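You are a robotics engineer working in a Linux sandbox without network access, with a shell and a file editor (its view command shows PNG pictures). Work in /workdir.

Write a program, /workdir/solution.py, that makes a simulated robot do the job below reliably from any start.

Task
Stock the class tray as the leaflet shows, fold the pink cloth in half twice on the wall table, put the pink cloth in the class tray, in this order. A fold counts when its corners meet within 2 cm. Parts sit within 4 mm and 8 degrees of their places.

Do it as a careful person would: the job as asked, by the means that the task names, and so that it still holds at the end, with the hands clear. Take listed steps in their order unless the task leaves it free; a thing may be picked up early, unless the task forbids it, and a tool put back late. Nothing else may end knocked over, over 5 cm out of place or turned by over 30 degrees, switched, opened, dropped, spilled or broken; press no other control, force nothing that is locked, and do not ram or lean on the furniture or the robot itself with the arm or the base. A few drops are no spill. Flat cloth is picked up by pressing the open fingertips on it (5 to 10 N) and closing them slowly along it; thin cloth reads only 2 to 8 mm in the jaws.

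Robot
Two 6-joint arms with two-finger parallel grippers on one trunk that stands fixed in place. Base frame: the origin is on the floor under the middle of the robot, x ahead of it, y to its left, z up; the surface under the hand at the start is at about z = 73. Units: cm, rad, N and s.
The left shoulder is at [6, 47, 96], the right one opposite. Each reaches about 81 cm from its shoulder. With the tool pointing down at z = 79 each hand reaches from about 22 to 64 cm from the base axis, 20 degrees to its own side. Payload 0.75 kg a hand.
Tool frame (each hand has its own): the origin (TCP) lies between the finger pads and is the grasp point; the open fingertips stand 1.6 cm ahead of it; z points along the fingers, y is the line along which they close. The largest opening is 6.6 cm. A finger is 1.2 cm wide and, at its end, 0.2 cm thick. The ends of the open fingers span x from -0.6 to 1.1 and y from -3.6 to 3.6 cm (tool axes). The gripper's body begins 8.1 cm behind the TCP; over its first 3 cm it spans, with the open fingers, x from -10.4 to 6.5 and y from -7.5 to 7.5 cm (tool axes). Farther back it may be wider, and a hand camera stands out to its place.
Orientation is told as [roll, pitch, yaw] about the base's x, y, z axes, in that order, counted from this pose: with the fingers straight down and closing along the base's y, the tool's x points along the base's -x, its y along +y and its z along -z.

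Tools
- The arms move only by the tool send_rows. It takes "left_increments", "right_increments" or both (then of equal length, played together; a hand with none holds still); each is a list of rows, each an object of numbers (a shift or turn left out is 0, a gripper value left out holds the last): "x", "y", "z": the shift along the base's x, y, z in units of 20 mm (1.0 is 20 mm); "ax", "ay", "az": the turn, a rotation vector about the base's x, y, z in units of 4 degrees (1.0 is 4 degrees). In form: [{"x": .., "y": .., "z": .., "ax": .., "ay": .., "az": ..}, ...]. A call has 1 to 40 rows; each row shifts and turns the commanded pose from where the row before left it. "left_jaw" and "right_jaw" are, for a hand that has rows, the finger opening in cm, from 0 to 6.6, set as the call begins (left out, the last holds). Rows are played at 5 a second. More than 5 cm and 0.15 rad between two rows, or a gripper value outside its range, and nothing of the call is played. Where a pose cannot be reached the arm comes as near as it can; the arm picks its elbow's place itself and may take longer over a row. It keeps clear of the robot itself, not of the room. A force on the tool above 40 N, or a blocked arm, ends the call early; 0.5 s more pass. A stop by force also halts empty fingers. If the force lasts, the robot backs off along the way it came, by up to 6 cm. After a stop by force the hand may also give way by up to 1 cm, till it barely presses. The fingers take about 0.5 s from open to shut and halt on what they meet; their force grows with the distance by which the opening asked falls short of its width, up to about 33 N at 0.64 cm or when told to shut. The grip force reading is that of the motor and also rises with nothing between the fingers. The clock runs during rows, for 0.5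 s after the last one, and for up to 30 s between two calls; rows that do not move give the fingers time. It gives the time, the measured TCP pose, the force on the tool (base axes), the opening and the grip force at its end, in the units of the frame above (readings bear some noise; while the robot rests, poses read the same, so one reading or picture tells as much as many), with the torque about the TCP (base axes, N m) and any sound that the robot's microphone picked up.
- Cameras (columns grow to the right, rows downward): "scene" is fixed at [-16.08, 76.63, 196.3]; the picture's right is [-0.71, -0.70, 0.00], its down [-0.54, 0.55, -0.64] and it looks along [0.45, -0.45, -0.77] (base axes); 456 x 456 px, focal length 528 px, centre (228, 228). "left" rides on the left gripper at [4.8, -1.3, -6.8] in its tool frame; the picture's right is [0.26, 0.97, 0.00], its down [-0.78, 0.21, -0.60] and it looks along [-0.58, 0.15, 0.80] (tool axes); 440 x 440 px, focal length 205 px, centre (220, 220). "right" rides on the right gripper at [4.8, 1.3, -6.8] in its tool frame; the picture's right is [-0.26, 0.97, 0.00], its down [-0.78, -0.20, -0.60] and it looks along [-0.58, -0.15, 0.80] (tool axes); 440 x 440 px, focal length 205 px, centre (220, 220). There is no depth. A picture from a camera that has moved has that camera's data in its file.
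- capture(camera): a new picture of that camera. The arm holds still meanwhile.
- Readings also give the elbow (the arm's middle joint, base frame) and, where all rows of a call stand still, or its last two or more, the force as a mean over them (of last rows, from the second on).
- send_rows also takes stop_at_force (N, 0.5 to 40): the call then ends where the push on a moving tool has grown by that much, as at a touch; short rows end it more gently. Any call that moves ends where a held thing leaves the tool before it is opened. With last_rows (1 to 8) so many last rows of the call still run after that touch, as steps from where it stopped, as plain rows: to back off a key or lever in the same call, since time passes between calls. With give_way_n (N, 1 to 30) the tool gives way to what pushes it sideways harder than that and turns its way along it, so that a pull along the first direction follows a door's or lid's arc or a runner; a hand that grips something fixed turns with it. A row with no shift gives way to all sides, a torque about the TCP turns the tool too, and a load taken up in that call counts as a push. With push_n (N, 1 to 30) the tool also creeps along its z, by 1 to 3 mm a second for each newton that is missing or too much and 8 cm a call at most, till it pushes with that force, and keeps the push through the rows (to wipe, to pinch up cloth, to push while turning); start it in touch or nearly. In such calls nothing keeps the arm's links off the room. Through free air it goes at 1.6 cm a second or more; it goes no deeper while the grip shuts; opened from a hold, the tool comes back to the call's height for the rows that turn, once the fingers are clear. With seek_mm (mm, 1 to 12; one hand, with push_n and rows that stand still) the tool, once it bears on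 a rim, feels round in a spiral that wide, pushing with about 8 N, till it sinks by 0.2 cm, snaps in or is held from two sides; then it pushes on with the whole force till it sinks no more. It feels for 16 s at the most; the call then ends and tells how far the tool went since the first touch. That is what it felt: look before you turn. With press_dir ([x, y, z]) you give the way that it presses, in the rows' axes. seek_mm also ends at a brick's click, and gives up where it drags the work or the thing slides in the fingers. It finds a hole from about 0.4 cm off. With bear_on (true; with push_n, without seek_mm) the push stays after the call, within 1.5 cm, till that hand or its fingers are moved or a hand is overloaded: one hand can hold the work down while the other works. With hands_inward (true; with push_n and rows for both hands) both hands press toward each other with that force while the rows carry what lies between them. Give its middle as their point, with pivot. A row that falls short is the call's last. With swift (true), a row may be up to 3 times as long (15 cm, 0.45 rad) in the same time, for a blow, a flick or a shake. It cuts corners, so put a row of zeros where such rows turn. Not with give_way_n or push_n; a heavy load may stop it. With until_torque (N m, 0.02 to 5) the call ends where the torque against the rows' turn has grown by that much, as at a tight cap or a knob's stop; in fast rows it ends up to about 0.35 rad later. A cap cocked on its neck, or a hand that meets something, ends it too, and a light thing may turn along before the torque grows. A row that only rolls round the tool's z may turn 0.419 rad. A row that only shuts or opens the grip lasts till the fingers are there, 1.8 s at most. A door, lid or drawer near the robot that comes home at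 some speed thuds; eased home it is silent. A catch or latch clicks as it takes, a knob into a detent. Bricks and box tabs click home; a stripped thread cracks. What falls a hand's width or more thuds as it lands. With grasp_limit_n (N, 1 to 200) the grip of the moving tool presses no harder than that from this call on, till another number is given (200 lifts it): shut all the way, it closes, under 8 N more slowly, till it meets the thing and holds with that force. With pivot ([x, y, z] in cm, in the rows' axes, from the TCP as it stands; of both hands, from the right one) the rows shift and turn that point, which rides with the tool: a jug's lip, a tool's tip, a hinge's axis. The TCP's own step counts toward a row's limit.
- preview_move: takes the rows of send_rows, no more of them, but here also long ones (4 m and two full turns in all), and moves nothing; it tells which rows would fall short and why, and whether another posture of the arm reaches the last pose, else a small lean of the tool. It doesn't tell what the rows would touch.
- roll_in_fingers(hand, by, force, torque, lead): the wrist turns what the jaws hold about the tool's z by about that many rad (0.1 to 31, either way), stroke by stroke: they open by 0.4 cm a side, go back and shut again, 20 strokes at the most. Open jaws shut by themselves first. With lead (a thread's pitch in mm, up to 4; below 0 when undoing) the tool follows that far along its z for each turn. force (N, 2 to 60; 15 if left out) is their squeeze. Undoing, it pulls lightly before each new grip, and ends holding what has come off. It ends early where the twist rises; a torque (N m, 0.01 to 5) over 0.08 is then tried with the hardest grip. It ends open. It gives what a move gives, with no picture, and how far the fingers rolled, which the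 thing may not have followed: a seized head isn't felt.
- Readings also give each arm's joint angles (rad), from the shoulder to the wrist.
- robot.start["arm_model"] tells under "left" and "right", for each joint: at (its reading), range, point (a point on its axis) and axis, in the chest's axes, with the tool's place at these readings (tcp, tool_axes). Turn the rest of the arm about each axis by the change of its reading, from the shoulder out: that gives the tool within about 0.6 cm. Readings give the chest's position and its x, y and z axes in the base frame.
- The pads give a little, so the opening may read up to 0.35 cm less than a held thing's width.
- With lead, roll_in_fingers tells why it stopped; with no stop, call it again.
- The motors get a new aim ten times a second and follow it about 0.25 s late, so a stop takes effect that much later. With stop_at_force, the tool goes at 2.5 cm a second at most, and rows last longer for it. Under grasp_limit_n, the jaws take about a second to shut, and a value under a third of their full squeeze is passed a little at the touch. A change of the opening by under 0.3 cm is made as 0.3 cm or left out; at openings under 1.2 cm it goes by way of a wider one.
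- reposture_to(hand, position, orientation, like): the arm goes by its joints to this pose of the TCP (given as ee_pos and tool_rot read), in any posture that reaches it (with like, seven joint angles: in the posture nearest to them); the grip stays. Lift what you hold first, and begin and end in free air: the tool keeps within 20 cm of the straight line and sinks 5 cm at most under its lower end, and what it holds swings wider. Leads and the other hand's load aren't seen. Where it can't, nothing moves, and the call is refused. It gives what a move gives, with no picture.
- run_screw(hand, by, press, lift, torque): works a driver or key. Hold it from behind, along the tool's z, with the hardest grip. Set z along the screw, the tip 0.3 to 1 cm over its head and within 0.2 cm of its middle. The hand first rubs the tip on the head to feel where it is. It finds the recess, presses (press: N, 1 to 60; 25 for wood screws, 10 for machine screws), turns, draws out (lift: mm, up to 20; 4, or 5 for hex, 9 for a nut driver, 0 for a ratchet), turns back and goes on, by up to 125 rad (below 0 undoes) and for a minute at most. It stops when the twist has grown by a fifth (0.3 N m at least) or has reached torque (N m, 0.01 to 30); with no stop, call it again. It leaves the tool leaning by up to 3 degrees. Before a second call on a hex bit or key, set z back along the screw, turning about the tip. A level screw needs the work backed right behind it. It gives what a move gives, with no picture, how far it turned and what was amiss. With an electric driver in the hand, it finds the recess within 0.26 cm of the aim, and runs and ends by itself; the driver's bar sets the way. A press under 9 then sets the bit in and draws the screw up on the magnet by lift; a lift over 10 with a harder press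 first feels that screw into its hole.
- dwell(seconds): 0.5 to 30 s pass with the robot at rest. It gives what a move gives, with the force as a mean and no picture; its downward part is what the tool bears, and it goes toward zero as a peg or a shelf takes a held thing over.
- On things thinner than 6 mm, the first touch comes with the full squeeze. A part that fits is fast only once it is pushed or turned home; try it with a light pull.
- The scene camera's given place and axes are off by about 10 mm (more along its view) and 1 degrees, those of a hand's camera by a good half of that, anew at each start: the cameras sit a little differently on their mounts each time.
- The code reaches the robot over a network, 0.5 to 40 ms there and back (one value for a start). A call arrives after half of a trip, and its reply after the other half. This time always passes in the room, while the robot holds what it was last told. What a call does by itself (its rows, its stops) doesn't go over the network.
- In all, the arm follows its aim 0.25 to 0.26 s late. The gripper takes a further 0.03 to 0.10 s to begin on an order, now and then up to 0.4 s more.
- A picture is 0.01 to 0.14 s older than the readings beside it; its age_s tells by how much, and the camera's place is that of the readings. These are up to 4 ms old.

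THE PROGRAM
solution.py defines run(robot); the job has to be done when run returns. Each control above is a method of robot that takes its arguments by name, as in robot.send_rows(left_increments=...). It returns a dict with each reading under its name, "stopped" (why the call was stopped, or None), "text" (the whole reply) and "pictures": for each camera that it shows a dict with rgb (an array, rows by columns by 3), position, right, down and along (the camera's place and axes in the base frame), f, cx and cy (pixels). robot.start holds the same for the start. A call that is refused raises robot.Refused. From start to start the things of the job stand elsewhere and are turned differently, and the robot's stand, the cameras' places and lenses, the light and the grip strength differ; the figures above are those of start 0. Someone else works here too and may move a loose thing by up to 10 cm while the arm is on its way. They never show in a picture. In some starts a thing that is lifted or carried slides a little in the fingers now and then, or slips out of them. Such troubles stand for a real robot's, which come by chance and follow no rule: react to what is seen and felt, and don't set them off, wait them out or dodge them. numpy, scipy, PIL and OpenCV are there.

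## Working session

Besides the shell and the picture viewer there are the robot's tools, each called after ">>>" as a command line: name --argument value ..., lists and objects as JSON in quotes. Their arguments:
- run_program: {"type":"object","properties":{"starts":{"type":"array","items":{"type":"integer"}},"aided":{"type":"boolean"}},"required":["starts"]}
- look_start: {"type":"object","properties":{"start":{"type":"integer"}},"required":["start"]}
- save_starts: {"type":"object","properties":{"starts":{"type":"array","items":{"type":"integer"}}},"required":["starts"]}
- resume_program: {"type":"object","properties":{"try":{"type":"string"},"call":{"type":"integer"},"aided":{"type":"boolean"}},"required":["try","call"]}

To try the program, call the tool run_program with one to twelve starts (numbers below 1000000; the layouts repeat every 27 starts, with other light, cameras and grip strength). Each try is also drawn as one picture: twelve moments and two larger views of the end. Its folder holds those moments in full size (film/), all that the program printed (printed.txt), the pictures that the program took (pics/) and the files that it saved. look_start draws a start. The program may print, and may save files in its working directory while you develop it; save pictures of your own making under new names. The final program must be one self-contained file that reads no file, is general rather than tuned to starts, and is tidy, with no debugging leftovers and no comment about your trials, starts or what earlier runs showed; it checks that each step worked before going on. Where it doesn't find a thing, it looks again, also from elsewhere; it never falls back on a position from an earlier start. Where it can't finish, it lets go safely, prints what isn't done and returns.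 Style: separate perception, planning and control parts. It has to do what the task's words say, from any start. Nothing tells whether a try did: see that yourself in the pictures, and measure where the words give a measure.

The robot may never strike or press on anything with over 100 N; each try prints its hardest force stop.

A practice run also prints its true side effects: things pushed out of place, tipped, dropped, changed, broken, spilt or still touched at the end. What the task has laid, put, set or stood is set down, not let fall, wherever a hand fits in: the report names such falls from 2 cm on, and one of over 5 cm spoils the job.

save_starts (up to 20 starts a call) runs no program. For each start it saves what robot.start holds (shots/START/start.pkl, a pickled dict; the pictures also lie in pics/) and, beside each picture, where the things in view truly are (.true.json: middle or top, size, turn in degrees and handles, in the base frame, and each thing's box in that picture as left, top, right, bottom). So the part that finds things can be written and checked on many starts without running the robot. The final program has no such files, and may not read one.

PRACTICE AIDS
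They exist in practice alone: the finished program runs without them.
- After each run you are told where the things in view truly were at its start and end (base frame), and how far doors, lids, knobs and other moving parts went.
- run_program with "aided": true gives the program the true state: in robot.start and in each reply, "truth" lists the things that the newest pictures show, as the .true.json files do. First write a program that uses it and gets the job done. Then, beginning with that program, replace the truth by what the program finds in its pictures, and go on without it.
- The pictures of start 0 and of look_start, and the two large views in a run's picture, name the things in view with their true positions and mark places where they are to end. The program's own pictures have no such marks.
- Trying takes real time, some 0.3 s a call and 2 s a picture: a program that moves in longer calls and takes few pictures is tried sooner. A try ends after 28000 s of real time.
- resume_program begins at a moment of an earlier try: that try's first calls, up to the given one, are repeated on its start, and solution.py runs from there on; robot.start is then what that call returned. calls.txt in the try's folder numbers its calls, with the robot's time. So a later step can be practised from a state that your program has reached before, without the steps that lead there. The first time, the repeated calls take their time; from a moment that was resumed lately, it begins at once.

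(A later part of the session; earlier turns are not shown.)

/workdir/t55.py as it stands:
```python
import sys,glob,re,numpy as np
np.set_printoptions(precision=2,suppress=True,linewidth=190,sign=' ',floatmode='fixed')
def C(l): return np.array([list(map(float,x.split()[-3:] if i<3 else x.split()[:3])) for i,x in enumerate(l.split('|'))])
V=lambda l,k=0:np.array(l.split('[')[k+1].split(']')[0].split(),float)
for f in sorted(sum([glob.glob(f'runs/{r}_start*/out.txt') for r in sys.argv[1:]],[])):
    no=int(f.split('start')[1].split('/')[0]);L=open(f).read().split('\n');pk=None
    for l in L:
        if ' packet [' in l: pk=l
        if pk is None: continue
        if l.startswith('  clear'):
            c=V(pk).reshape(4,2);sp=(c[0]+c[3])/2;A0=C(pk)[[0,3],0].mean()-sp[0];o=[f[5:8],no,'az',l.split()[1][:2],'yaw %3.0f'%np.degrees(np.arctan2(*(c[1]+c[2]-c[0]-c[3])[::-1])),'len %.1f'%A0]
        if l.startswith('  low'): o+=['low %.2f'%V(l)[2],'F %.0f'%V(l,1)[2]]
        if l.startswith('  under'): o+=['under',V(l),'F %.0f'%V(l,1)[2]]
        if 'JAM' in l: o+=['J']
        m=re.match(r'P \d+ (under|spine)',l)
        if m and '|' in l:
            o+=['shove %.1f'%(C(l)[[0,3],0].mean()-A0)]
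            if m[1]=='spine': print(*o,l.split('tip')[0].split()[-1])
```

>>> run_program --starts '[436,441,444,446,451,454,456,458,440,443,450,455]' --aided true

```text
start 436: the program ran to its end; ended at 312 s after 217 calls; force stops 0; side effects: none; picture: runs/088_start436/film.png
truly, at the start (base frame, cm): class tray middle [55.1, -29.8, 76.4], turned -89.0 degrees; ribbon spool middle [72.6, 33.5, 73.9], turned -86.0 degrees; ribbon spool middle [46.5, 51.0, 74.2], turned -174.0 degrees; ribbon spool middle [37.5, 48.3, 74.5], turned 25.0 degrees; ribbon spool middle [55.9, 44.5, 74.5], turned 56.0 degrees; ribbon spool middle [55.8, 30.5, 74.5], turned 139.0 degrees; stamen tube middle [56.1, 36.4, 77.0], turned -92.0 degrees; stamen tube middle [64.4, 52.1, 76.4], turned 81.0 degrees; stamen tube middle [33.4, 34.4, 76.4], turned 56.0 degrees; stamen tube middle [57.8, 52.2, 76.4], turned 152.0 degrees; tint pot middle [73.7, 43.4, 75.1], turned -152.0 degrees; tint pot middle [72.5, 52.7, 75.1], turned -40.0 degrees; pink cloth middle [48.2, 8.0, 73.1], its own corners [[34.5, 24.7, 73.1], [34.0, -8.5, 73.1], [61.7, -8.3, 73.1], [62.3, 23.8, 73.1]], 98% lying open; wall table top [56.1, 5.0, 73.0], turned -90.0 degrees; class tray top [49.3, -29.9, 73.5], turned -89.0 degrees; parts board middle [52.2, 39.5, 74.1], turned -90.0 degrees
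truly, at the end (base frame, cm): class tray middle [55.1, -29.8, 76.4], turned -89.0 degrees; ribbon spool middle [72.6, 33.5, 73.9], turned -86.0 degrees; ribbon spool middle [46.5, 51.0, 74.2], turned -174.0 degrees; ribbon spool middle [37.5, 48.3, 74.5], turned 25.0 degrees; ribbon spool middle [55.9, 44.5, 74.5], turned 56.0 degrees; ribbon spool middle [55.8, 30.5, 74.5], turned 139.0 degrees; stamen tube middle [56.1, 36.4, 77.0], turned -92.0 degrees; stamen tube middle [64.4, 52.1, 76.4], turned 81.0 degrees; stamen tube middle [33.4, 34.4, 76.4], turned 56.0 degrees; stamen tube middle [57.8, 52.2, 76.4], turned 152.0 degrees; tint pot middle [73.7, 43.4, 75.1], turned -152.0 degrees; tint pot middle [72.5, 52.7, 75.1], turned -40.0 degrees; pink cloth middle [47.7, -29.6, 73.8], its own corners [[52.3, -20.5, 73.8], [52.8, -20.8, 73.7], [53.1, -21.3, 73.6], [52.7, -20.7, 73.8]], 26% lying open; wall table top [56.1, 5.0, 73.0], turned -90.0 degrees; class tray top [49.3, -29.9, 73.5], turned -89.0 degrees; parts board middle [52.2, 39.5, 74.1], turned -90.0 degrees
The tray is stocked and the folded cloth lies in it.

start 441: the program ran to its end; ended at 339 s after 235 calls; force stops 0; side effects: none; picture: runs/088_start441/film.png
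truly, at the start (base frame, cm): class tray middle [55.5, -29.2, 76.4], turned -89.0 degrees; ribbon spool middle [43.2, 26.3, 73.9], turned 86.0 degrees; ribbon spool middle [48.1, 45.2, 74.5], turned -62.0 degrees; ribbon spool middle [38.8, 32.4, 74.5], turned 3.0 degrees; ribbon spool middle [58.2, 37.9, 74.5], turned -66.0 degrees; ribbon spool middle [57.0, 47.8, 74.5], turned -164.0 degrees; stamen tube middle [77.0, 37.8, 76.4], turned -12.0 degrees; stamen tube middle [65.8, 31.2, 77.0], turned 8.0 degrees; stamen tube middle [37.0, 51.1, 76.4], turned 142.0 degrees; stamen tube middle [72.3, 34.2, 76.4], turned 17.0 degrees; tint pot middle [61.3, 30.8, 75.7], turned -177.0 degrees; tint pot middle [70.4, 52.3, 75.1], turned -5.0 degrees; pink cloth middle [46.6, 1.2, 73.1], its own corners [[32.8, 17.8, 73.1], [32.5, -15.4, 73.1], [60.2, -15.0, 73.1], [60.6, 17.1, 73.1]], 99% lying open; wall table top [56.1, 5.0, 73.0], turned -90.0 degrees; class tray top [49.8, -29.3, 73.5], turned -89.0 degrees; parts board middle [52.2, 39.5, 74.1], turned -90.0 degrees
truly, at the end (base frame, cm): class tray middle [55.5, -29.2, 76.4], turned -89.0 degrees; ribbon spool middle [43.2, 26.3, 73.9], turned 86.0 degrees; ribbon spool middle [48.1, 45.2, 74.5], turned -62.0 degrees; ribbon spool middle [38.8, 32.4, 74.5], turned 3.0 degrees; ribbon spool middle [57.0, 47.8, 74.5], turned -164.0 degrees; stamen tube middle [77.0, 37.8, 76.4], turned -12.0 degrees; stamen tube middle [65.8, 31.2, 77.0], turned 8.0 degrees; stamen tube middle [37.0, 51.1, 76.4], turned 142.0 degrees; stamen tube middle [72.3, 34.2, 76.4], turned 17.0 degrees; tint pot middle [61.3, 30.8, 75.7], turned -177.0 degrees; tint pot middle [70.4, 52.3, 75.1], turned -5.0 degrees; pink cloth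 middle [49.7, -30.3, 73.9], its own corners [[56.0, -22.2, 73.8], [56.1, -22.2, 73.7], [55.8, -22.9, 73.6], [56.2, -22.7, 73.8]], 27% lying open; wall table top [56.1, 5.0, 73.0], turned -90.0 degrees; class tray top [49.8, -29.3, 73.5], turned -89.0 degrees; parts board middle [52.2, 39.5, 74.1], turned -90.0 degrees; leaflet middle [73.2, 7.2, 87.7], turned -89.0 degrees
The tray is stocked and the folded cloth lies in it.

start 444: the program ran to its end; ended at 313 s after 219 calls; force stops 0; side effects: none; picture: runs/088_start444/film.png
truly, at the start (base frame, cm): class tray middle [48.2, -35.5, 76.4], turned -86.0 degrees; ribbon spool middle [29.8, 34.9, 74.2], turned -11.0 degrees; ribbon spool middle [48.6, 43.4, 74.5], turned -15.0 degrees; ribbon spool middle [38.6, 43.8, 74.5], turned 76.0 degrees; ribbon spool middle [47.7, 31.3, 74.5], turned 166.0 degrees; ribbon spool middle [31.6, 21.9, 73.9], turned 3.0 degrees; stamen tube middle [41.2, 49.6, 76.4], turned -75.0 degrees; stamen tube middle [55.3, 27.0, 77.0], turned -83.0 degrees; stamen tube middle [59.6, 34.5, 77.0], turned -83.0 degrees; stamen tube middle [62.9, 47.8, 76.4], turned 81.0 degrees; tint pot middle [66.5, 26.0, 75.1], turned 36.0 degrees; tint pot middle [37.4, 34.1, 75.7], turned 118.0 degrees; pink cloth middle [43.4, -0.2, 73.1], its own corners [[29.8, 16.6, 73.1], [29.2, -16.6, 73.1], [56.8, -16.5, 73.1], [57.6, 15.6, 73.1]], 99% lying open; wall table top [51.0, 0.0, 73.0], turned -90.0 degrees; class tray top [42.4, -36.0, 73.5], turned -86.0 degrees; parts board middle [47.2, 34.5, 74.1], turned -90.0 degrees
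truly, at the end (base frame, cm): class tray middle [48.2, -35.5, 76.4], turned -86.0 degrees; ribbon spool middle [29.8, 34.9, 74.2], turned -11.0 degrees; ribbon spool middle [48.6, 43.4, 74.5], turned -15.0 degrees; ribbon spool middle [38.6, 43.8, 74.5], turned 76.0 degrees; ribbon spool middle [47.7, 31.3, 74.5], turned 166.0 degrees; ribbon spool middle [31.6, 21.9, 73.9], turned 3.0 degrees; stamen tube middle [41.2, 49.6, 76.4], turned -75.0 degrees; stamen tube middle [55.3, 27.0, 77.0], turned -83.0 degrees; stamen tube middle [59.6, 34.5, 77.0], turned -83.0 degrees; stamen tube middle [62.9, 47.8, 76.4], turned 81.0 degrees; tint pot middle [66.5, 26.0, 75.1], turned 36.0 degrees; tint pot middle [37.4, 34.1, 75.7], turned 118.0 degrees; pink cloth middle [41.3, -36.6, 73.7], its own corners [[46.5, -27.6, 73.8], [46.4, -27.6, 73.7], [46.4, -28.0, 73.6], [46.6, -27.8, 73.9]], 26% lying open; wall table top [51.0, 0.0, 73.0], turned -90.0 degrees; class tray top [42.4, -36.0, 73.5], turned -86.0 degrees; parts board middle [47.2, 34.5, 74.1], turned -90.0 degrees
The tray is stocked and the folded cloth lies in it.

start 446: the program ran to its end; ended at 320 s after 217 calls; force stops 0; side effects: none; picture: runs/088_start446/film.png
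truly, at the start (base frame, cm): class tray middle [54.0, -29.0, 76.4], turned -90.0 degrees; ribbon spool middle [35.9, 45.1, 74.3], turned -87.0 degrees; ribbon spool middle [52.0, 33.0, 74.5], turned -70.0 degrees; ribbon spool middle [48.1, 41.6, 74.5], turned 56.0 degrees; ribbon spool middle [64.8, 53.0, 73.9], turned -139.0 degrees; ribbon spool middle [57.6, 25.6, 73.9], turned -173.0 degrees; stamen tube middle [54.3, 50.9, 76.4], turned -145.0 degrees; stamen tube middle [47.6, 48.1, 77.0], turned -146.0 degrees; stamen tube middle [40.2, 50.8, 76.4], turned 142.0 degrees; stamen tube middle [50.9, 26.3, 76.4], turned 107.0 degrees; tint pot middle [70.8, 43.0, 75.1], turned 132.0 degrees; tint pot middle [71.0, 30.9, 74.3], turned 90.0 degrees; pink cloth middle [50.7, 6.5, 73.1], its own corners [[36.8, 23.0, 73.1], [36.7, -10.2, 73.1], [64.4, -9.6, 73.1], [64.6, 22.5, 73.1]], 98% lying open; wall table top [56.1, 5.0, 73.0], turned -90.0 degrees; class tray top [48.2, -29.0, 73.5], turned -90.0 degrees; parts board middle [52.2, 39.5, 74.1], turned -90.0 degrees
truly, at the end (base frame, cm): class tray middle [54.0, -29.0, 76.4], turned -90.0 degrees; ribbon spool middle [35.9, 45.1, 74.3], turned -87.0 degrees; ribbon spool middle [52.0, 33.0, 74.5], turned -70.0 degrees; ribbon spool middle [48.1, 41.6, 74.5], turned 56.0 degrees; ribbon spool middle [64.8, 53.0, 73.9], turned -139.0 degrees; ribbon spool middle [57.6, 25.6, 73.9], turned -172.0 degrees; stamen tube middle [54.3, 50.9, 76.4], turned -145.0 degrees; stamen tube middle [47.6, 48.1, 77.0], turned -146.0 degrees; stamen tube middle [40.2, 50.8, 76.4], turned 142.0 degrees; stamen tube middle [55.4, 27.6, 74.1], turned -49.0 degrees; tint pot middle [70.8, 43.0, 75.1], turned 132.0 degrees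; tint pot middle [71.0, 30.9, 74.3], turned 90.0 degrees; pink cloth middle [47.3, -29.4, 73.8], its own corners [[53.0, -20.8, 74.2], [53.3, -21.4, 74.0], [53.8, -21.8, 73.6], [53.1, -21.0, 74.2]], 26% lying open; wall table top [56.1, 5.0, 73.0], turned -90.0 degrees; class tray top [48.2, -29.0, 73.5], turned -90.0 degrees; parts board middle [52.2, 39.5, 74.1], turned -90.0 degrees
The tray is stocked and the folded cloth lies in it.

start 451: the program ran to its end; ended at 339 s after 231 calls; force stops 0; side effects: none; picture: runs/088_start451/film.png
truly, at the start (base frame, cm): class tray middle [53.6, -26.7, 76.4], turned -89.0 degrees; ribbon spool middle [43.3, 56.9, 73.9], turned -143.0 degrees; ribbon spool middle [39.1, 48.6, 74.5], turned 5.0 degrees; ribbon spool middle [36.9, 35.7, 74.5], turned -62.0 degrees; ribbon spool middle [62.5, 54.7, 74.4], turned -120.0 degrees; ribbon spool middle [54.5, 44.5, 74.5], turned 94.0 degrees; stamen tube middle [71.1, 38.6, 76.4], turned -110.0 degrees; stamen tube middle [71.6, 34.7, 76.4], turned -82.0 degrees; stamen tube middle [30.2, 48.2, 76.4], turned -140.0 degrees; stamen tube middle [47.4, 29.4, 76.4], turned 180.0 degrees; tint pot middle [54.3, 38.4, 75.7], turned 18.0 degrees; tint pot middle [71.4, 45.1, 75.1], turned 107.0 degrees; pink cloth middle [42.0, 11.3, 73.1], its own corners [[28.6, 28.3, 73.1], [27.5, -4.9, 73.1], [55.2, -5.2, 73.1], [56.4, 26.9, 73.1]], 99% lying open; wall table top [51.0, 10.0, 73.0], turned -90.0 degrees; class tray top [47.8, -26.8, 73.5], turned -89.0 degrees; parts board middle [47.2, 44.5, 74.1], turned -90.0 degrees
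truly, at the end (base frame, cm): class tray middle [53.6, -26.7, 76.4], turned -89.0 degrees; ribbon spool middle [43.3, 56.9, 73.9], turned -143.0 degrees; ribbon spool middle [39.1, 48.6, 74.5], turned 5.0 degrees; ribbon spool middle [36.9, 35.7, 74.5], turned -62.0 degrees; ribbon spool middle [62.5, 54.7, 74.4], turned -120.0 degrees; ribbon spool middle [54.5, 44.5, 74.5], turned 94.0 degrees; stamen tube middle [71.1, 38.6, 76.4], turned -110.0 degrees; stamen tube middle [71.6, 34.7, 76.4], turned -82.0 degrees; stamen tube middle [30.2, 48.2, 76.4], turned -140.0 degrees; stamen tube middle [47.4, 29.4, 76.4], turned 180.0 degrees; tint pot middle [54.3, 38.4, 75.7], turned 18.0 degrees; tint pot middle [71.4, 45.1, 75.1], turned 107.0 degrees; pink cloth middle [46.8, -27.6, 73.7], its own corners [[51.9, -19.0, 73.8], [52.9, -18.9, 73.7], [52.9, -19.4, 73.6], [52.7, -19.5, 73.8]], 26% lying open; wall table top [51.0, 10.0, 73.0], turned -90.0 degrees; class tray top [47.8, -26.8, 73.5], turned -89.0 degrees; parts board middle [47.2, 44.5, 74.1], turned -90.0 degrees
The tray is stocked and the folded cloth lies in it.

start 454: the program ran to its end; ended at 311 s after 211 calls; force stops 0; side effects: none; picture: runs/088_start454/film.png
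truly, at the start (base frame, cm): class tray middle [54.3, -24.3, 76.4], turned -95.0 degrees; ribbon spool middle [35.3, 58.7, 73.9], turned -33.0 degrees; ribbon spool middle [53.8, 50.0, 74.5], turned 6.0 degrees; ribbon spool middle [53.1, 34.0, 74.3], turned 131.0 degrees; ribbon spool middle [56.6, 57.0, 73.9], turned -15.0 degrees; ribbon spool middle [70.0, 44.7, 73.9], turned 56.0 degrees; stamen tube middle [42.6, 41.8, 77.0], turned -9.0 degrees; stamen tube middle [40.9, 37.4, 77.0], turned -140.0 degrees; stamen tube middle [44.9, 57.4, 73.8], turned 178.0 degrees; stamen tube middle [28.7, 45.8, 76.4], turned 126.0 degrees; tint pot middle [70.8, 54.1, 75.1], turned -32.0 degrees; tint pot middle [43.4, 31.2, 75.1], turned -124.0 degrees; pink cloth middle [45.2, 8.9, 73.1], its own corners [[31.4, 25.5, 73.1], [31.2, -7.7, 73.1], [58.9, -7.3, 73.1], [59.2, 24.9, 73.1]], 100% lying open; wall table top [51.0, 10.0, 73.0], turned -90.0 degrees; class tray top [48.5, -23.7, 73.5], turned -95.0 degrees; parts board middle [47.2, 44.5, 74.1], turned -90.0 degrees
truly, at the end (base frame, cm): class tray middle [54.3, -24.3, 76.4], turned -95.0 degrees; ribbon spool middle [35.3, 58.7, 73.9], turned -33.0 degrees; ribbon spool middle [53.8, 50.0, 74.5], turned 6.0 degrees; ribbon spool middle [53.1, 34.0, 74.3], turned 131.0 degrees; ribbon spool middle [56.6, 57.0, 73.9], turned -15.0 degrees; ribbon spool middle [70.0, 44.7, 73.9], turned 56.0 degrees; stamen tube middle [42.6, 41.8, 77.0], turned -9.0 degrees; stamen tube middle [40.9, 37.4, 77.0], turned -140.0 degrees; stamen tube middle [44.9, 57.4, 73.8], turned 178.0 degrees; stamen tube middle [28.7, 45.8, 76.4], turned 126.0 degrees; tint pot middle [70.8, 54.1, 75.1], turned -32.0 degrees; tint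 pot middle [43.4, 31.2, 75.1], turned -124.0 degrees; pink cloth middle [48.8, -23.0, 73.8], its own corners [[55.6, -14.7, 73.7], [55.6, -15.4, 73.6], [56.1, -16.5, 73.6], [55.6, -15.7, 73.8]], 26% lying open; wall table top [51.0, 10.0, 73.0], turned -90.0 degrees; class tray top [48.5, -23.7, 73.5], turned -95.0 degrees; parts board middle [47.2, 44.5, 74.1], turned -90.0 degrees
The tray is stocked and the folded cloth lies in it.

start 456: the program ran to its end; ended at 318 s after 217 calls; force stops 0; side effects: none; picture: runs/088_start456/film.png
truly, at the start (base frame, cm): class tray middle [59.7, -28.8, 76.4], turned -95.0 degrees; ribbon spool middle [47.3, 52.9, 73.9], turned -26.0 degrees; ribbon spool middle [39.4, 45.4, 74.5], turned 57.0 degrees; ribbon spool middle [69.4, 40.0, 74.2], turned 102.0 degrees; ribbon spool middle [55.0, 37.4, 74.5], turned 150.0 degrees; ribbon spool middle [40.5, 32.7, 74.5], turned -29.0 degrees; stamen tube middle [62.1, 44.9, 77.0], turned -171.0 degrees; stamen tube middle [67.3, 51.2, 76.4], turned 8.0 degrees; stamen tube middle [38.8, 38.6, 77.0], turned 28.0 degrees; stamen tube middle [63.2, 25.6, 76.4], turned -12.0 degrees; tint pot middle [49.4, 26.6, 74.3], turned 2.0 degrees; tint pot middle [73.3, 50.7, 75.1], turned -178.0 degrees; pink cloth middle [50.7, 6.5, 73.1], its own corners [[36.8, 23.0, 73.1], [36.7, -10.2, 73.1], [64.4, -9.6, 73.1], [64.6, 22.5, 73.1]], 98% lying open; wall table top [56.1, 5.0, 73.0], turned -90.0 degrees; class tray top [54.0, -28.3, 73.5], turned -95.0 degrees
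truly, at the end (base frame, cm): class tray middle [59.7, -28.8, 76.4], turned -95.0 degrees; ribbon spool middle [69.4, 40.0, 74.2], turned 101.0 degrees; ribbon spool middle [55.0, 37.5, 74.5], turned 150.0 degrees; ribbon spool middle [40.5, 32.8, 74.5], turned -29.0 degrees; stamen tube middle [62.1, 45.0, 77.0], turned -171.0 degrees; stamen tube middle [67.3, 51.2, 76.4], turned 8.0 degrees; stamen tube middle [63.2, 25.6, 76.4], turned -12.0 degrees; tint pot middle [49.5, 28.0, 74.3], turned 1.0 degrees; pink cloth middle [53.2, -28.9, 73.8], its own corners [[61.0, -21.5, 74.0], [60.1, -21.7, 73.8], [60.7, -22.9, 73.6], [60.8, -21.9, 74.0]], 26% lying open; wall table top [56.1, 5.0, 73.0], turned -90.0 degrees; class tray top [54.0, -28.3, 73.5], turned -95.0 degrees; parts board middle [52.2, 39.6, 74.1], turned -90.0 degrees; leaflet middle [73.5, 6.5, 87.7], turned -90.0 degrees
The tray is stocked and the folded cloth lies in it.

start 458: the program ran to its end; ended at 314 s after 216 calls; force stops 0; side effects: none; picture: runs/088_start458/film.png
truly, at the start (base frame, cm): class tray middle [59.5, -29.4, 76.4], turned -95.0 degrees; ribbon spool middle [57.5, 26.6, 73.9], turned -118.0 degrees; ribbon spool middle [72.4, 49.5, 73.9], turned -97.0 degrees; ribbon spool middle [39.5, 28.2, 74.2], turned 97.0 degrees; ribbon spool middle [47.3, 50.3, 74.3], turned -70.0 degrees; ribbon spool middle [41.4, 37.4, 74.5], turned 109.0 degrees; stamen tube middle [74.2, 31.2, 76.4], turned -163.0 degrees; stamen tube middle [76.5, 41.1, 76.4], turned -103.0 degrees; stamen tube middle [69.9, 34.7, 76.4], turned -160.0 degrees; stamen tube middle [48.7, 33.4, 77.0], turned 89.0 degrees; tint pot middle [65.0, 53.9, 75.1], turned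 109.0 degrees; tint pot middle [59.9, 46.8, 75.7], turned 98.0 degrees; pink cloth middle [46.7, 1.2, 73.1], its own corners [[32.4, 17.4, 73.1], [33.2, -15.8, 73.1], [60.8, -14.5, 73.1], [60.2, 17.6, 73.1]], 99% lying open; wall table top [56.0, 5.0, 73.0], turned -90.0 degrees; class tray top [53.8, -28.9, 73.5], turned -95.0 degrees; leaflet middle [71.5, 6.4, 87.7], turned -90.0 degrees
truly, at the end (base frame, cm): class tray middle [59.5, -29.4, 76.4], turned -95.0 degrees; ribbon spool middle [57.5, 26.6, 73.9], turned -118.0 degrees; ribbon spool middle [72.4, 49.5, 73.9], turned -97.0 degrees; ribbon spool middle [39.5, 28.2, 74.2], turned 97.0 degrees; ribbon spool middle [47.3, 50.3, 74.3], turned -70.0 degrees; ribbon spool middle [41.4, 37.4, 74.5], turned 109.0 degrees; stamen tube middle [74.2, 31.2, 76.4], turned -163.0 degrees; stamen tube middle [76.5, 41.1, 76.4], turned -103.0 degrees; stamen tube middle [69.9, 34.7, 76.4], turned -160.0 degrees; stamen tube middle [48.7, 33.4, 77.0], turned 89.0 degrees; tint pot middle [65.0, 53.9, 75.1], turned 109.0 degrees; tint pot middle [59.9, 46.8, 75.7], turned 98.0 degrees; pink cloth middle [53.1, -29.4, 73.9], its own corners [[59.5, -21.1, 73.8], [59.9, -22.2, 73.7], [59.1, -22.3, 73.6], [59.9, -21.7, 73.8]], 25% lying open; wall table top [56.0, 5.0, 73.0], turned -90.0 degrees; class tray top [53.8, -28.9, 73.5], turned -95.0 degrees; parts board middle [52.2, 39.5, 74.1], turned -90.0 degrees
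The tray is stocked and the folded cloth lies in it.

start 440: the program ran to its end; ended at 319 s after 215 calls; force stops 0; side effects: none; picture: runs/088_start440/film.png
truly, at the start (base frame, cm): class tray middle [51.4, -34.0, 76.4], turned -88.0 degrees; ribbon spool middle [33.2, 46.8, 73.9], turned -4.0 degrees; ribbon spool middle [39.4, 37.7, 74.5], turned -78.0 degrees; ribbon spool middle [50.1, 23.2, 74.2], turned 14.0 degrees; ribbon spool middle [44.4, 49.2, 73.9], turned 100.0 degrees; ribbon spool middle [51.2, 31.5, 74.5], turned 122.0 degrees; stamen tube middle [28.8, 40.1, 76.4], turned 18.0 degrees; stamen tube middle [34.4, 28.7, 77.0], turned -81.0 degrees; stamen tube middle [68.0, 40.3, 76.4], turned -100.0 degrees; stamen tube middle [33.6, 38.5, 77.0], turned 139.0 degrees; tint pot middle [44.3, 30.5, 75.7], turned 82.0 degrees; tint pot middle [38.6, 27.1, 75.7], turned -45.0 degrees; pink cloth middle [44.7, -2.9, 73.1], its own corners [[29.9, 12.8, 73.1], [31.7, -20.3, 73.1], [59.3, -18.2, 73.1], [57.7, 13.8, 73.1]], 99% lying open; wall table top [51.0, 0.0, 73.0], turned -90.0 degrees; class tray top [45.6, -34.2, 73.5], turned -88.0 degrees; leaflet middle [67.0, 1.2, 87.7], turned -91.0 degrees
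truly, at the end (base frame, cm): class tray middle [51.4, -34.0, 76.4], turned -88.0 degrees; ribbon spool middle [33.2, 46.8, 73.9], turned -4.0 degrees; ribbon spool middle [39.4, 37.7, 74.5], turned -78.0 degrees; ribbon spool middle [50.1, 23.2, 74.2], turned 14.0 degrees; ribbon spool middle [44.4, 49.2, 73.9], turned 100.0 degrees; stamen tube middle [28.8, 40.1, 76.4], turned 18.0 degrees; stamen tube middle [34.4, 28.7, 77.0], turned -81.0 degrees; stamen tube middle [68.0, 40.3, 76.4], turned -100.0 degrees; stamen tube middle [33.6, 38.5, 77.0], turned 139.0 degrees; pink cloth middle [44.8, -34.8, 73.8], its own corners [[49.7, -25.7, 73.7], [50.5, -26.2, 73.7], [50.6, -26.8, 73.6], [49.9, -25.9, 73.8]], 26% lying open; wall table top [51.0, 0.0, 73.0], turned -90.0 degrees; class tray top [45.6, -34.2, 73.5], turned -88.0 degrees; parts board middle [47.2, 34.5, 74.1], turned -90.0 degrees; leaflet middle [67.0, 1.2, 87.7], turned -91.0 degrees
The tray is stocked and the folded cloth lies in it.

start 443: the program ran to its end; ended at 309 s after 220 calls; force stops 0; side effects: none; picture: runs/088_start443/film.png
truly, at the start (base frame, cm): class tray middle [49.5, -26.5, 76.4], turned -91.0 degrees; ribbon spool middle [32.8, 58.8, 73.9], turned -67.0 degrees; ribbon spool middle [41.3, 57.9, 73.9], turned 71.0 degrees; ribbon spool middle [29.8, 48.5, 74.2], turned 97.0 degrees; ribbon spool middle [67.4, 44.4, 73.9], turned 114.0 degrees; ribbon spool middle [36.9, 45.5, 74.5], turned -173.0 degrees; stamen tube middle [56.1, 43.2, 77.0], turned -44.0 degrees; stamen tube middle [46.2, 46.2, 77.0], turned 144.0 degrees; stamen tube middle [61.6, 50.9, 77.0], turned -179.0 degrees; stamen tube middle [47.2, 30.2, 76.4],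 turned 177.0 degrees; tint pot middle [32.6, 31.5, 74.3], turned -171.0 degrees; tint pot middle [56.9, 56.0, 75.1], turned -115.0 degrees; pink cloth middle [44.3, 8.7, 73.1], its own corners [[29.0, 24.0, 73.1], [31.8, -9.1, 73.1], [59.3, -6.2, 73.1], [56.8, 25.8, 73.1]], 99% lying open; wall table top [51.1, 10.0, 73.0], turned -90.0 degrees; class tray top [43.7, -26.5, 73.5], turned -91.0 degrees; leaflet middle [68.4, 9.2, 87.7], turned -89.0 degrees
truly, at the end (base frame, cm): class tray middle [49.5, -26.5, 76.4], turned -91.0 degrees; ribbon spool middle [32.8, 58.8, 73.9], turned -67.0 degrees; ribbon spool middle [41.3, 57.9, 73.9], turned 71.0 degrees; ribbon spool middle [29.8, 48.5, 74.2], turned 97.0 degrees; ribbon spool middle [67.4, 44.4, 73.9], turned 114.0 degrees; ribbon spool middle [36.9, 45.5, 74.5], turned -173.0 degrees; stamen tube middle [56.1, 43.2, 77.0], turned -44.0 degrees; stamen tube middle [46.2, 46.2, 77.0], turned 144.0 degrees; stamen tube middle [61.6, 50.9, 77.0], turned -179.0 degrees; stamen tube middle [47.2, 30.2, 76.4], turned 177.0 degrees; tint pot middle [32.6, 31.5, 74.3], turned -171.0 degrees; tint pot middle [56.9, 56.0, 75.1], turned -115.0 degrees; pink cloth middle [42.3, -26.8, 73.7], its own corners [[48.5, -18.3, 73.7], [48.2, -18.5, 73.6], [48.5, -18.9, 73.6], [48.6, -18.8, 73.8]], 26% lying open; wall table top [51.1, 10.0, 73.0], turned -90.0 degrees; class tray top [43.7, -26.5, 73.5], turned -91.0 degrees; parts board middle [47.2, 44.5, 74.1], turned -90.0 degrees
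The tray is stocked and the folded cloth lies in it.

start 450: the program ran to its end; ended at 340 s after 233 calls; force stops 0; side effects: none; picture: runs/088_start450/film.png
truly, at the start (base frame, cm): class tray middle [52.3, -29.8, 76.4], turned -91.0 degrees; ribbon spool middle [38.0, 36.5, 74.5], turned 149.0 degrees; ribbon spool middle [74.6, 44.7, 73.9], turned -104.0 degrees; ribbon spool middle [49.1, 38.6, 74.5], turned 146.0 degrees; ribbon spool middle [59.4, 51.8, 73.9], turned 61.0 degrees; ribbon spool middle [51.6, 50.2, 74.3], turned 81.0 degrees; stamen tube middle [43.4, 47.1, 77.0], turned -29.0 degrees; stamen tube middle [39.9, 48.8, 77.0], turned -74.0 degrees; stamen tube middle [62.0, 25.5, 76.4], turned -161.0 degrees; stamen tube middle [58.9, 45.7, 77.0], turned -159.0 degrees; tint pot middle [54.3, 26.8, 75.1], turned 7.0 degrees; tint pot middle [45.7, 31.2, 75.7], turned 83.0 degrees; pink cloth middle [48.2, 2.9, 73.1], its own corners [[35.2, 20.2, 73.1], [33.4, -13.0, 73.1], [61.0, -13.9, 73.1], [62.9, 18.2, 73.1]], 99% lying open; wall table top [56.0, 5.0, 73.0], turned -90.0 degrees; class tray top [46.6, -29.8, 73.5], turned -91.0 degrees; leaflet middle [73.5, 6.5, 87.7], turned -90.0 degrees
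truly, at the end (base frame, cm): class tray middle [52.3, -29.8, 76.4], turned -91.0 degrees; ribbon spool middle [38.0, 36.5, 74.5], turned 149.0 degrees; ribbon spool middle [74.6, 44.7, 73.9], turned -104.0 degrees; ribbon spool middle [49.1, 38.6, 74.5], turned 146.0 degrees; ribbon spool middle [59.4, 51.8, 73.9], turned 61.0 degrees; ribbon spool middle [51.6, 50.2, 74.3], turned 81.0 degrees; stamen tube middle [43.4, 47.1, 77.0], turned -29.0 degrees; stamen tube middle [39.9, 48.8, 77.0], turned -74.0 degrees; stamen tube middle [62.0, 25.5, 76.4], turned -161.0 degrees; stamen tube middle [58.9, 45.7, 77.0], turned -159.0 degrees; tint pot middle [54.3, 26.8, 75.1], turned 7.0 degrees; tint pot middle [45.7, 31.2, 75.7], turned 83.0 degrees; pink cloth middle [45.7, -29.9, 73.8], its own corners [[51.9, -21.1, 73.8], [51.2, -21.5, 73.7], [50.7, -22.0, 73.6], [52.1, -21.6, 73.8]], 27% lying open; wall table top [56.0, 5.0, 73.0], turned -90.0 degrees; class tray top [46.6, -29.8, 73.5], turned -91.0 degrees; parts board middle [52.2, 39.5, 74.1], turned -90.0 degrees
The tray is stocked and the folded cloth lies in it.

start 455: the program ran to its end; ended at 316 s after 215 calls; force stops 0; side effects: none; picture: runs/088_start455/film.png
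truly, at the start (base frame, cm): class tray middle [55.7, -20.7, 76.4], turned -91.0 degrees; ribbon spool middle [69.5, 57.5, 74.3], turned 158.0 degrees; ribbon spool middle [49.0, 54.2, 74.5], turned 179.0 degrees; ribbon spool middle [42.8, 47.9, 74.5], turned 98.0 degrees; ribbon spool middle [74.3, 46.3, 73.9], turned -63.0 degrees; ribbon spool middle [35.3, 39.9, 74.2], turned -149.0 degrees; stamen tube middle [62.2, 34.5, 76.4], turned 38.0 degrees; stamen tube middle [55.9, 35.6, 76.4], turned -157.0 degrees; stamen tube middle [50.5, 36.3, 76.4], turned -178.0 degrees; stamen tube middle [57.7, 48.9, 77.0], turned 56.0 degrees; tint pot middle [38.9, 63.0, 75.1], turned -73.0 degrees; tint pot middle [43.8, 35.3, 75.1], turned -28.0 degrees; pink cloth middle [51.1, 11.5, 73.1], its own corners [[37.4, 28.2, 73.1], [36.9, -5.0, 73.1], [64.6, -4.8, 73.1], [65.2, 27.3, 73.1]], 100% lying open; wall table top [56.1, 15.0, 73.0], turned -90.0 degrees; class tray top [49.9, -20.6, 73.5], turned -91.0 degrees; parts board middle [52.9, 49.6, 74.1], turned -91.0 degrees
truly, at the end (base frame, cm): class tray middle [55.7, -20.7, 76.4], turned -91.0 degrees; ribbon spool middle [69.5, 57.5, 74.3], turned 158.0 degrees; ribbon spool middle [49.0, 54.2, 74.5], turned 179.0 degrees; ribbon spool middle [42.8, 47.9, 74.5], turned 98.0 degrees; ribbon spool middle [74.3, 46.3, 73.9], turned -63.0 degrees; ribbon spool middle [35.3, 39.9, 74.2], turned -149.0 degrees; stamen tube middle [62.2, 34.5, 76.4], turned 38.0 degrees; stamen tube middle [55.9, 35.6, 76.4], turned -157.0 degrees; stamen tube middle [50.5, 36.3, 76.4], turned -178.0 degrees; stamen tube middle [57.7, 48.9, 77.0], turned 56.0 degrees; tint pot middle [38.9, 63.0, 75.1], turned -73.0 degrees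; tint pot middle [43.8, 35.3, 75.1], turned -28.0 degrees; pink cloth middle [49.3, -20.6, 73.8], its own corners [[55.5, -12.2, 73.7], [55.9, -12.8, 73.7], [55.9, -13.3, 73.6], [55.7, -12.5, 73.8]], 25% lying open; wall table top [56.1, 15.0, 73.0], turned -90.0 degrees; class tray top [49.9, -20.6, 73.5], turned -91.0 degrees; parts board middle [52.9, 49.6, 74.1], turned -91.0 degrees
The tray is stocked and the folded cloth lies in it.
```

```bash
cd /workdir && python t55.py 088; python t47.py 088; python t51.py 088
```

```text
088 436 az 19 yaw  -5 len 17.0 low 0.14 F 7 under [-0.85  0.42  0.10] F 9 shove 0.1 shove 0.4 0.43
088 440 az 12 yaw  -1 len 15.9 low 0.04 F 5 under [-0.39  0.20  0.02] F 8 shove 0.1 shove 0.5 0.24
088 441 az 14 yaw   1 len 15.3 low 0.37 F 10 under [-0.65  0.69  0.37] F 8 shove 1.0 shove 2.6 0.18
088 441 az 17 yaw   3 len 15.1 low 0.36 F 10 under [-0.49  0.38  0.36] F 13 shove -0.0 shove 0.2 0.24
088 443 az 14 yaw  -4 len 16.7 low 0.35 F 9 under [-0.76  0.60  0.37] F 7 shove 0.0 shove 0.2 0.23
088 444 az 14 yaw  -4 len 16.6 low 0.40 F 6 under [-1.09  0.67  0.40] F 14 shove 0.0 shove 0.2 0.26
088 446 az 12 yaw   1 len 16.2 low 0.02 F 5 under [-0.14  0.07 -0.05] F 5 shove 0.0 shove 0.3 0.24
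088 450 az 12 yaw   2 len 16.5 low 0.00 F 6 under [-0.03 -0.13  0.01] F 6 shove 1.5 shove 2.3 0.00
088 450 az 14 yaw   1 len 16.6 low -0.03 F 7 under [-0.19 -0.04 -0.03] F 7 shove -0.0 J shove 0.5 0.24
088 451 az 14 yaw  -6 len 15.3 low 0.30 F 6 under [-0.74  0.72  0.28] F 10 shove 1.0 shove 2.6 0.20
088 451 az 17 yaw  -3 len 15.1 low 0.27 F 9 under [-0.47  0.34  0.25] F 11 shove 0.0 shove 0.2 0.24
088 454 az 14 yaw   6 len 15.9 low -0.11 F 6 under [-0.40  0.09 -0.15] F 8 shove 0.8 shove 1.5 0.34
088 455 az 12 yaw   3 len 16.0 low 0.00 F 5 under [-0.09  0.04 -0.00] F 5 shove 0.0 shove 0.5 0.24
088 456 az 12 yaw   4 len 16.3 low 0.23 F 9 under [-0.65  0.49  0.22] F 10 shove 0.0 J J shove 0.2 0.26
088 458 az 14 yaw  -2 len 16.0 low -0.05 F 5 under [-0.09  0.03 -0.15] F 7 shove 0.0 shove 0.0 0.24
088_436  1 hang [ 12.5  12.7  12.8  12.9] strip [ 0.0  0.2] x [ 0.2 -0.1  0.0] y [ 0.0 -0.1 -0.8] 0.8 tray [ 0.2 -0.1 -0.6] [-0.4  0.1  0.4] 1.1 0.43
088_440  1 hang [ 12.5  12.7  12.4  12.3] strip [-0.6  0.2] x [ 0.7  0.0  0.3] y [-0.5  0.4 -0.1] 1.1 tray [ 0.2 -0.3 -0.9] [-0.2  0.6  0.7] 1.4 0.24
088_441  1 hang [ 12.5  12.5  12.8  12.6] strip [-0.3  0.1] x [ 0.9 -0.2  0.7] y [-0.3  0.4 -0.2] 1.3 tray [ 0.5  0.5 -0.2] [-0.2 -0.1 -0.4] 0.8 0.24
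088_443  1 hang [ 12.7  12.6  12.9  12.7] strip [-0.2  0.2] x [ 0.8  0.6  0.9] y [-0.1  0.1 -0.3] 0.9 tray [ 0.5  0.3 -0.1] [-0.1 -0.4 -0.1] 0.6 0.23
088_444  1 hang [ 12.4  12.6  12.7  12.7] strip [-0.2  0.2] x [ 0.4  0.4  0.5] y [-0.3 -0.4 -0.7] 0.9 tray [ 0.2  0.2 -0.2] [-0.1 -0.2 -0.2] 0.4 0.26
088_446  1 hang [ 12.5  12.6  12.5  12.4] strip [-0.6  0.2] x [ 0.9 -0.2  0.3] y [-0.5  0.6  0.1] 1.6 tray [ 0.2 -0.4 -0.8] [-0.1  0.2  0.7] 1.3 0.24
088_450  1 hang [ 12.1  12.7  12.5  12.2] strip [-0.3  0.3] x [ 0.8  0.2  0.3] y [-0.3 -0.6 -0.9] 0.9 tray [ 0.5  0.1 -0.4] [-0.2 -0.9 -1.4] 1.5 0.24
088_451  1 hang [ 12.3  12.5  12.6  12.4] strip [-0.6  0.1] x [ 0.4 -0.6  0.4] y [-0.6 -0.1 -0.7] 1.2 tray [ 0.5  0.6  0.1] [-0.8  0.2  0.2] 1.1 0.24
088_454  1 hang [ 12.4  12.4  12.5  12.3] strip [ 0.3  1.3] x [ 1.4 -0.3  0.7] y [ 0.3  1.0 -0.1] 1.8 tray [ 1.0  0.3 -0.8] [ 0.0  0.0  0.5] 1.9 0.34
088_455  1 hang [ 12.4  12.6  12.4  12.2] strip [-0.5  0.4] x [ 0.6 -0.2  0.1] y [-0.3  0.4 -0.4] 1.1 tray [ 0.3 -0.3 -0.8] [-0.2  0.2  0.2] 1.2 0.24
088_456  1 hang [ 12.6  12.7  12.7  12.5] strip [-0.3  0.2] x [ 0.8 -0.8 -0.5] y [-0.2  0.6 -0.1] 1.8 tray [ 0.4  0.2 -1.0] [ 0.2 -0.7 -0.1] 1.4 0.26
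088_458  1 hang [ 12.3  12.5  12.5  12.4] strip [-0.6  0.1] x [ 0.8 -0.3  0.3] y [-0.5  0.1 -0.5] 1.3 tray [ 0.6 -0.5 -0.6] [-0.4  0.0 -0.8] 1.3 0.24
088 436 xf 32.25 fe-0.45 W 33.6/33.0 | yaw -2 over [ 0.9  0.6] mat [ 0.3  0.5] z0.1 est -0.1 0.5 | yaw -2 over [ 2.4  2.1] mat [ 2.1  2.3] z-1.0 est 2.0 2.3 flap 1.4 H-A -0.2
088 440 xf 27.25 fe+0.15 W 33.4/32.9 | yaw -1 over [ 1.4  1.6] mat [ 0.9  1.5] z-0.3 est 1.8 1.2 | yaw -1 over [ 1.4  1.6] mat [ 0.9  1.5] z-0.3 est 1.8 1.2 flap 1.8 H-A -0.2
088 441 xf 32.25 fe-0.45 W 33.5/32.9 | yaw -1 over [ 1.1  1.1] mat [ 0.4  1.2] z-0.1 est 1.1 0.8 | yaw -2 over [ 1.9  1.9] mat [ 1.3  2.1] z-0.6 est 1.9 1.7 flap 1.5 H-A -0.2
088 443 xf 27.25 fe-0.45 W 33.8/32.9 | yaw -4 over [ 1.1  1.1] mat [ 0.4  1.2] z0.0 est 1.4 1.0 | yaw -3 over [ 1.9  1.9] mat [ 1.2  2.0] z-0.4 est 1.9 1.7 flap 1.3 H-A 0.3
088 444 xf 27.25 fe-0.25 W 33.7/33.1 | yaw -2 over [ 1.4  1.4] mat [ 1.1  1.5] z-0.3 est 1.3 1.1 | yaw -3 over [ 2.2  2.1] mat [ 2.0  2.3] z-0.9 est 1.7 2.0 flap 2.1 H-A 0.2
088 446 xf 32.25 fe-0.45 W 33.4/33.0 | yaw -2 over [ 0.9  1.1] mat [ 0.5  1.3] z0.0 est 1.2 0.8 | yaw -3 over [ 1.6  1.9] mat [ 1.1  1.9] z-0.5 est 1.8 1.4 flap 1.3 H-A -0.4
088 450 xf 32.25 fe-0.45 W 33.5/33.0 | yaw 0 over [ 1.6  1.6] mat [ 1.3  2.1] z-0.3 est 1.7 1.6 | yaw 0 over [ 1.6  1.6] mat [ 1.3  2.1] z-0.3 est 1.7 1.6 flap 1.4 H-A -0.2
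088 451 xf 27.25 fe+0.35 W 33.6/33.1 | yaw -3 over [ 1.6  1.8] mat [ 1.4  1.7] z-0.3 est 1.8 1.7 | yaw -3 over [ 1.6  1.8] mat [ 1.4  1.7] z-0.3 est 1.8 1.7 flap 2.0 H-A -0.3
088 454 xf 27.25 fe-0.45 W 33.4/33.0 | yaw 3 over [ 1.9  2.4] mat [ 1.6  3.1] z-1.8 est 2.0 2.2 | yaw 3 over [ 1.9  2.4] mat [ 1.6  3.1] z-1.8 est 2.0 2.2 flap 1.9 H-A -0.5
088 455 xf 32.25 fe-0.05 W 33.3/32.9 | yaw -2 over [ 1.4  1.4] mat [ 0.8  1.3] z-0.2 est 1.4 1.1 | yaw -3 over [ 1.8  1.8] mat [ 1.3  1.8] z-0.5 est 1.7 1.5 flap 1.7 H-A -0.3
088 456 xf 32.25 fe-0.25 W 33.6/32.9 | yaw -1 over [ 1.2  1.4] mat [ 1.2  2.0] z-0.2 est 1.4 1.6 | yaw -1 over [ 1.2  1.4] mat [ 1.2  2.0] z-0.2 est 1.4 1.6 flap 1.6 H-A -1.1
088 458 xf 32.25 fe-0.05 W 33.3/32.8 | yaw -3 over [ 0.8  1.2] mat [ 0.2  1.0] z-0.1 est 1.2 0.7 | yaw -4 over [ 1.6  2.1] mat [ 1.1  1.9] z-0.6 est 2.0 1.6 flap 1.8 H-A -0.4
```

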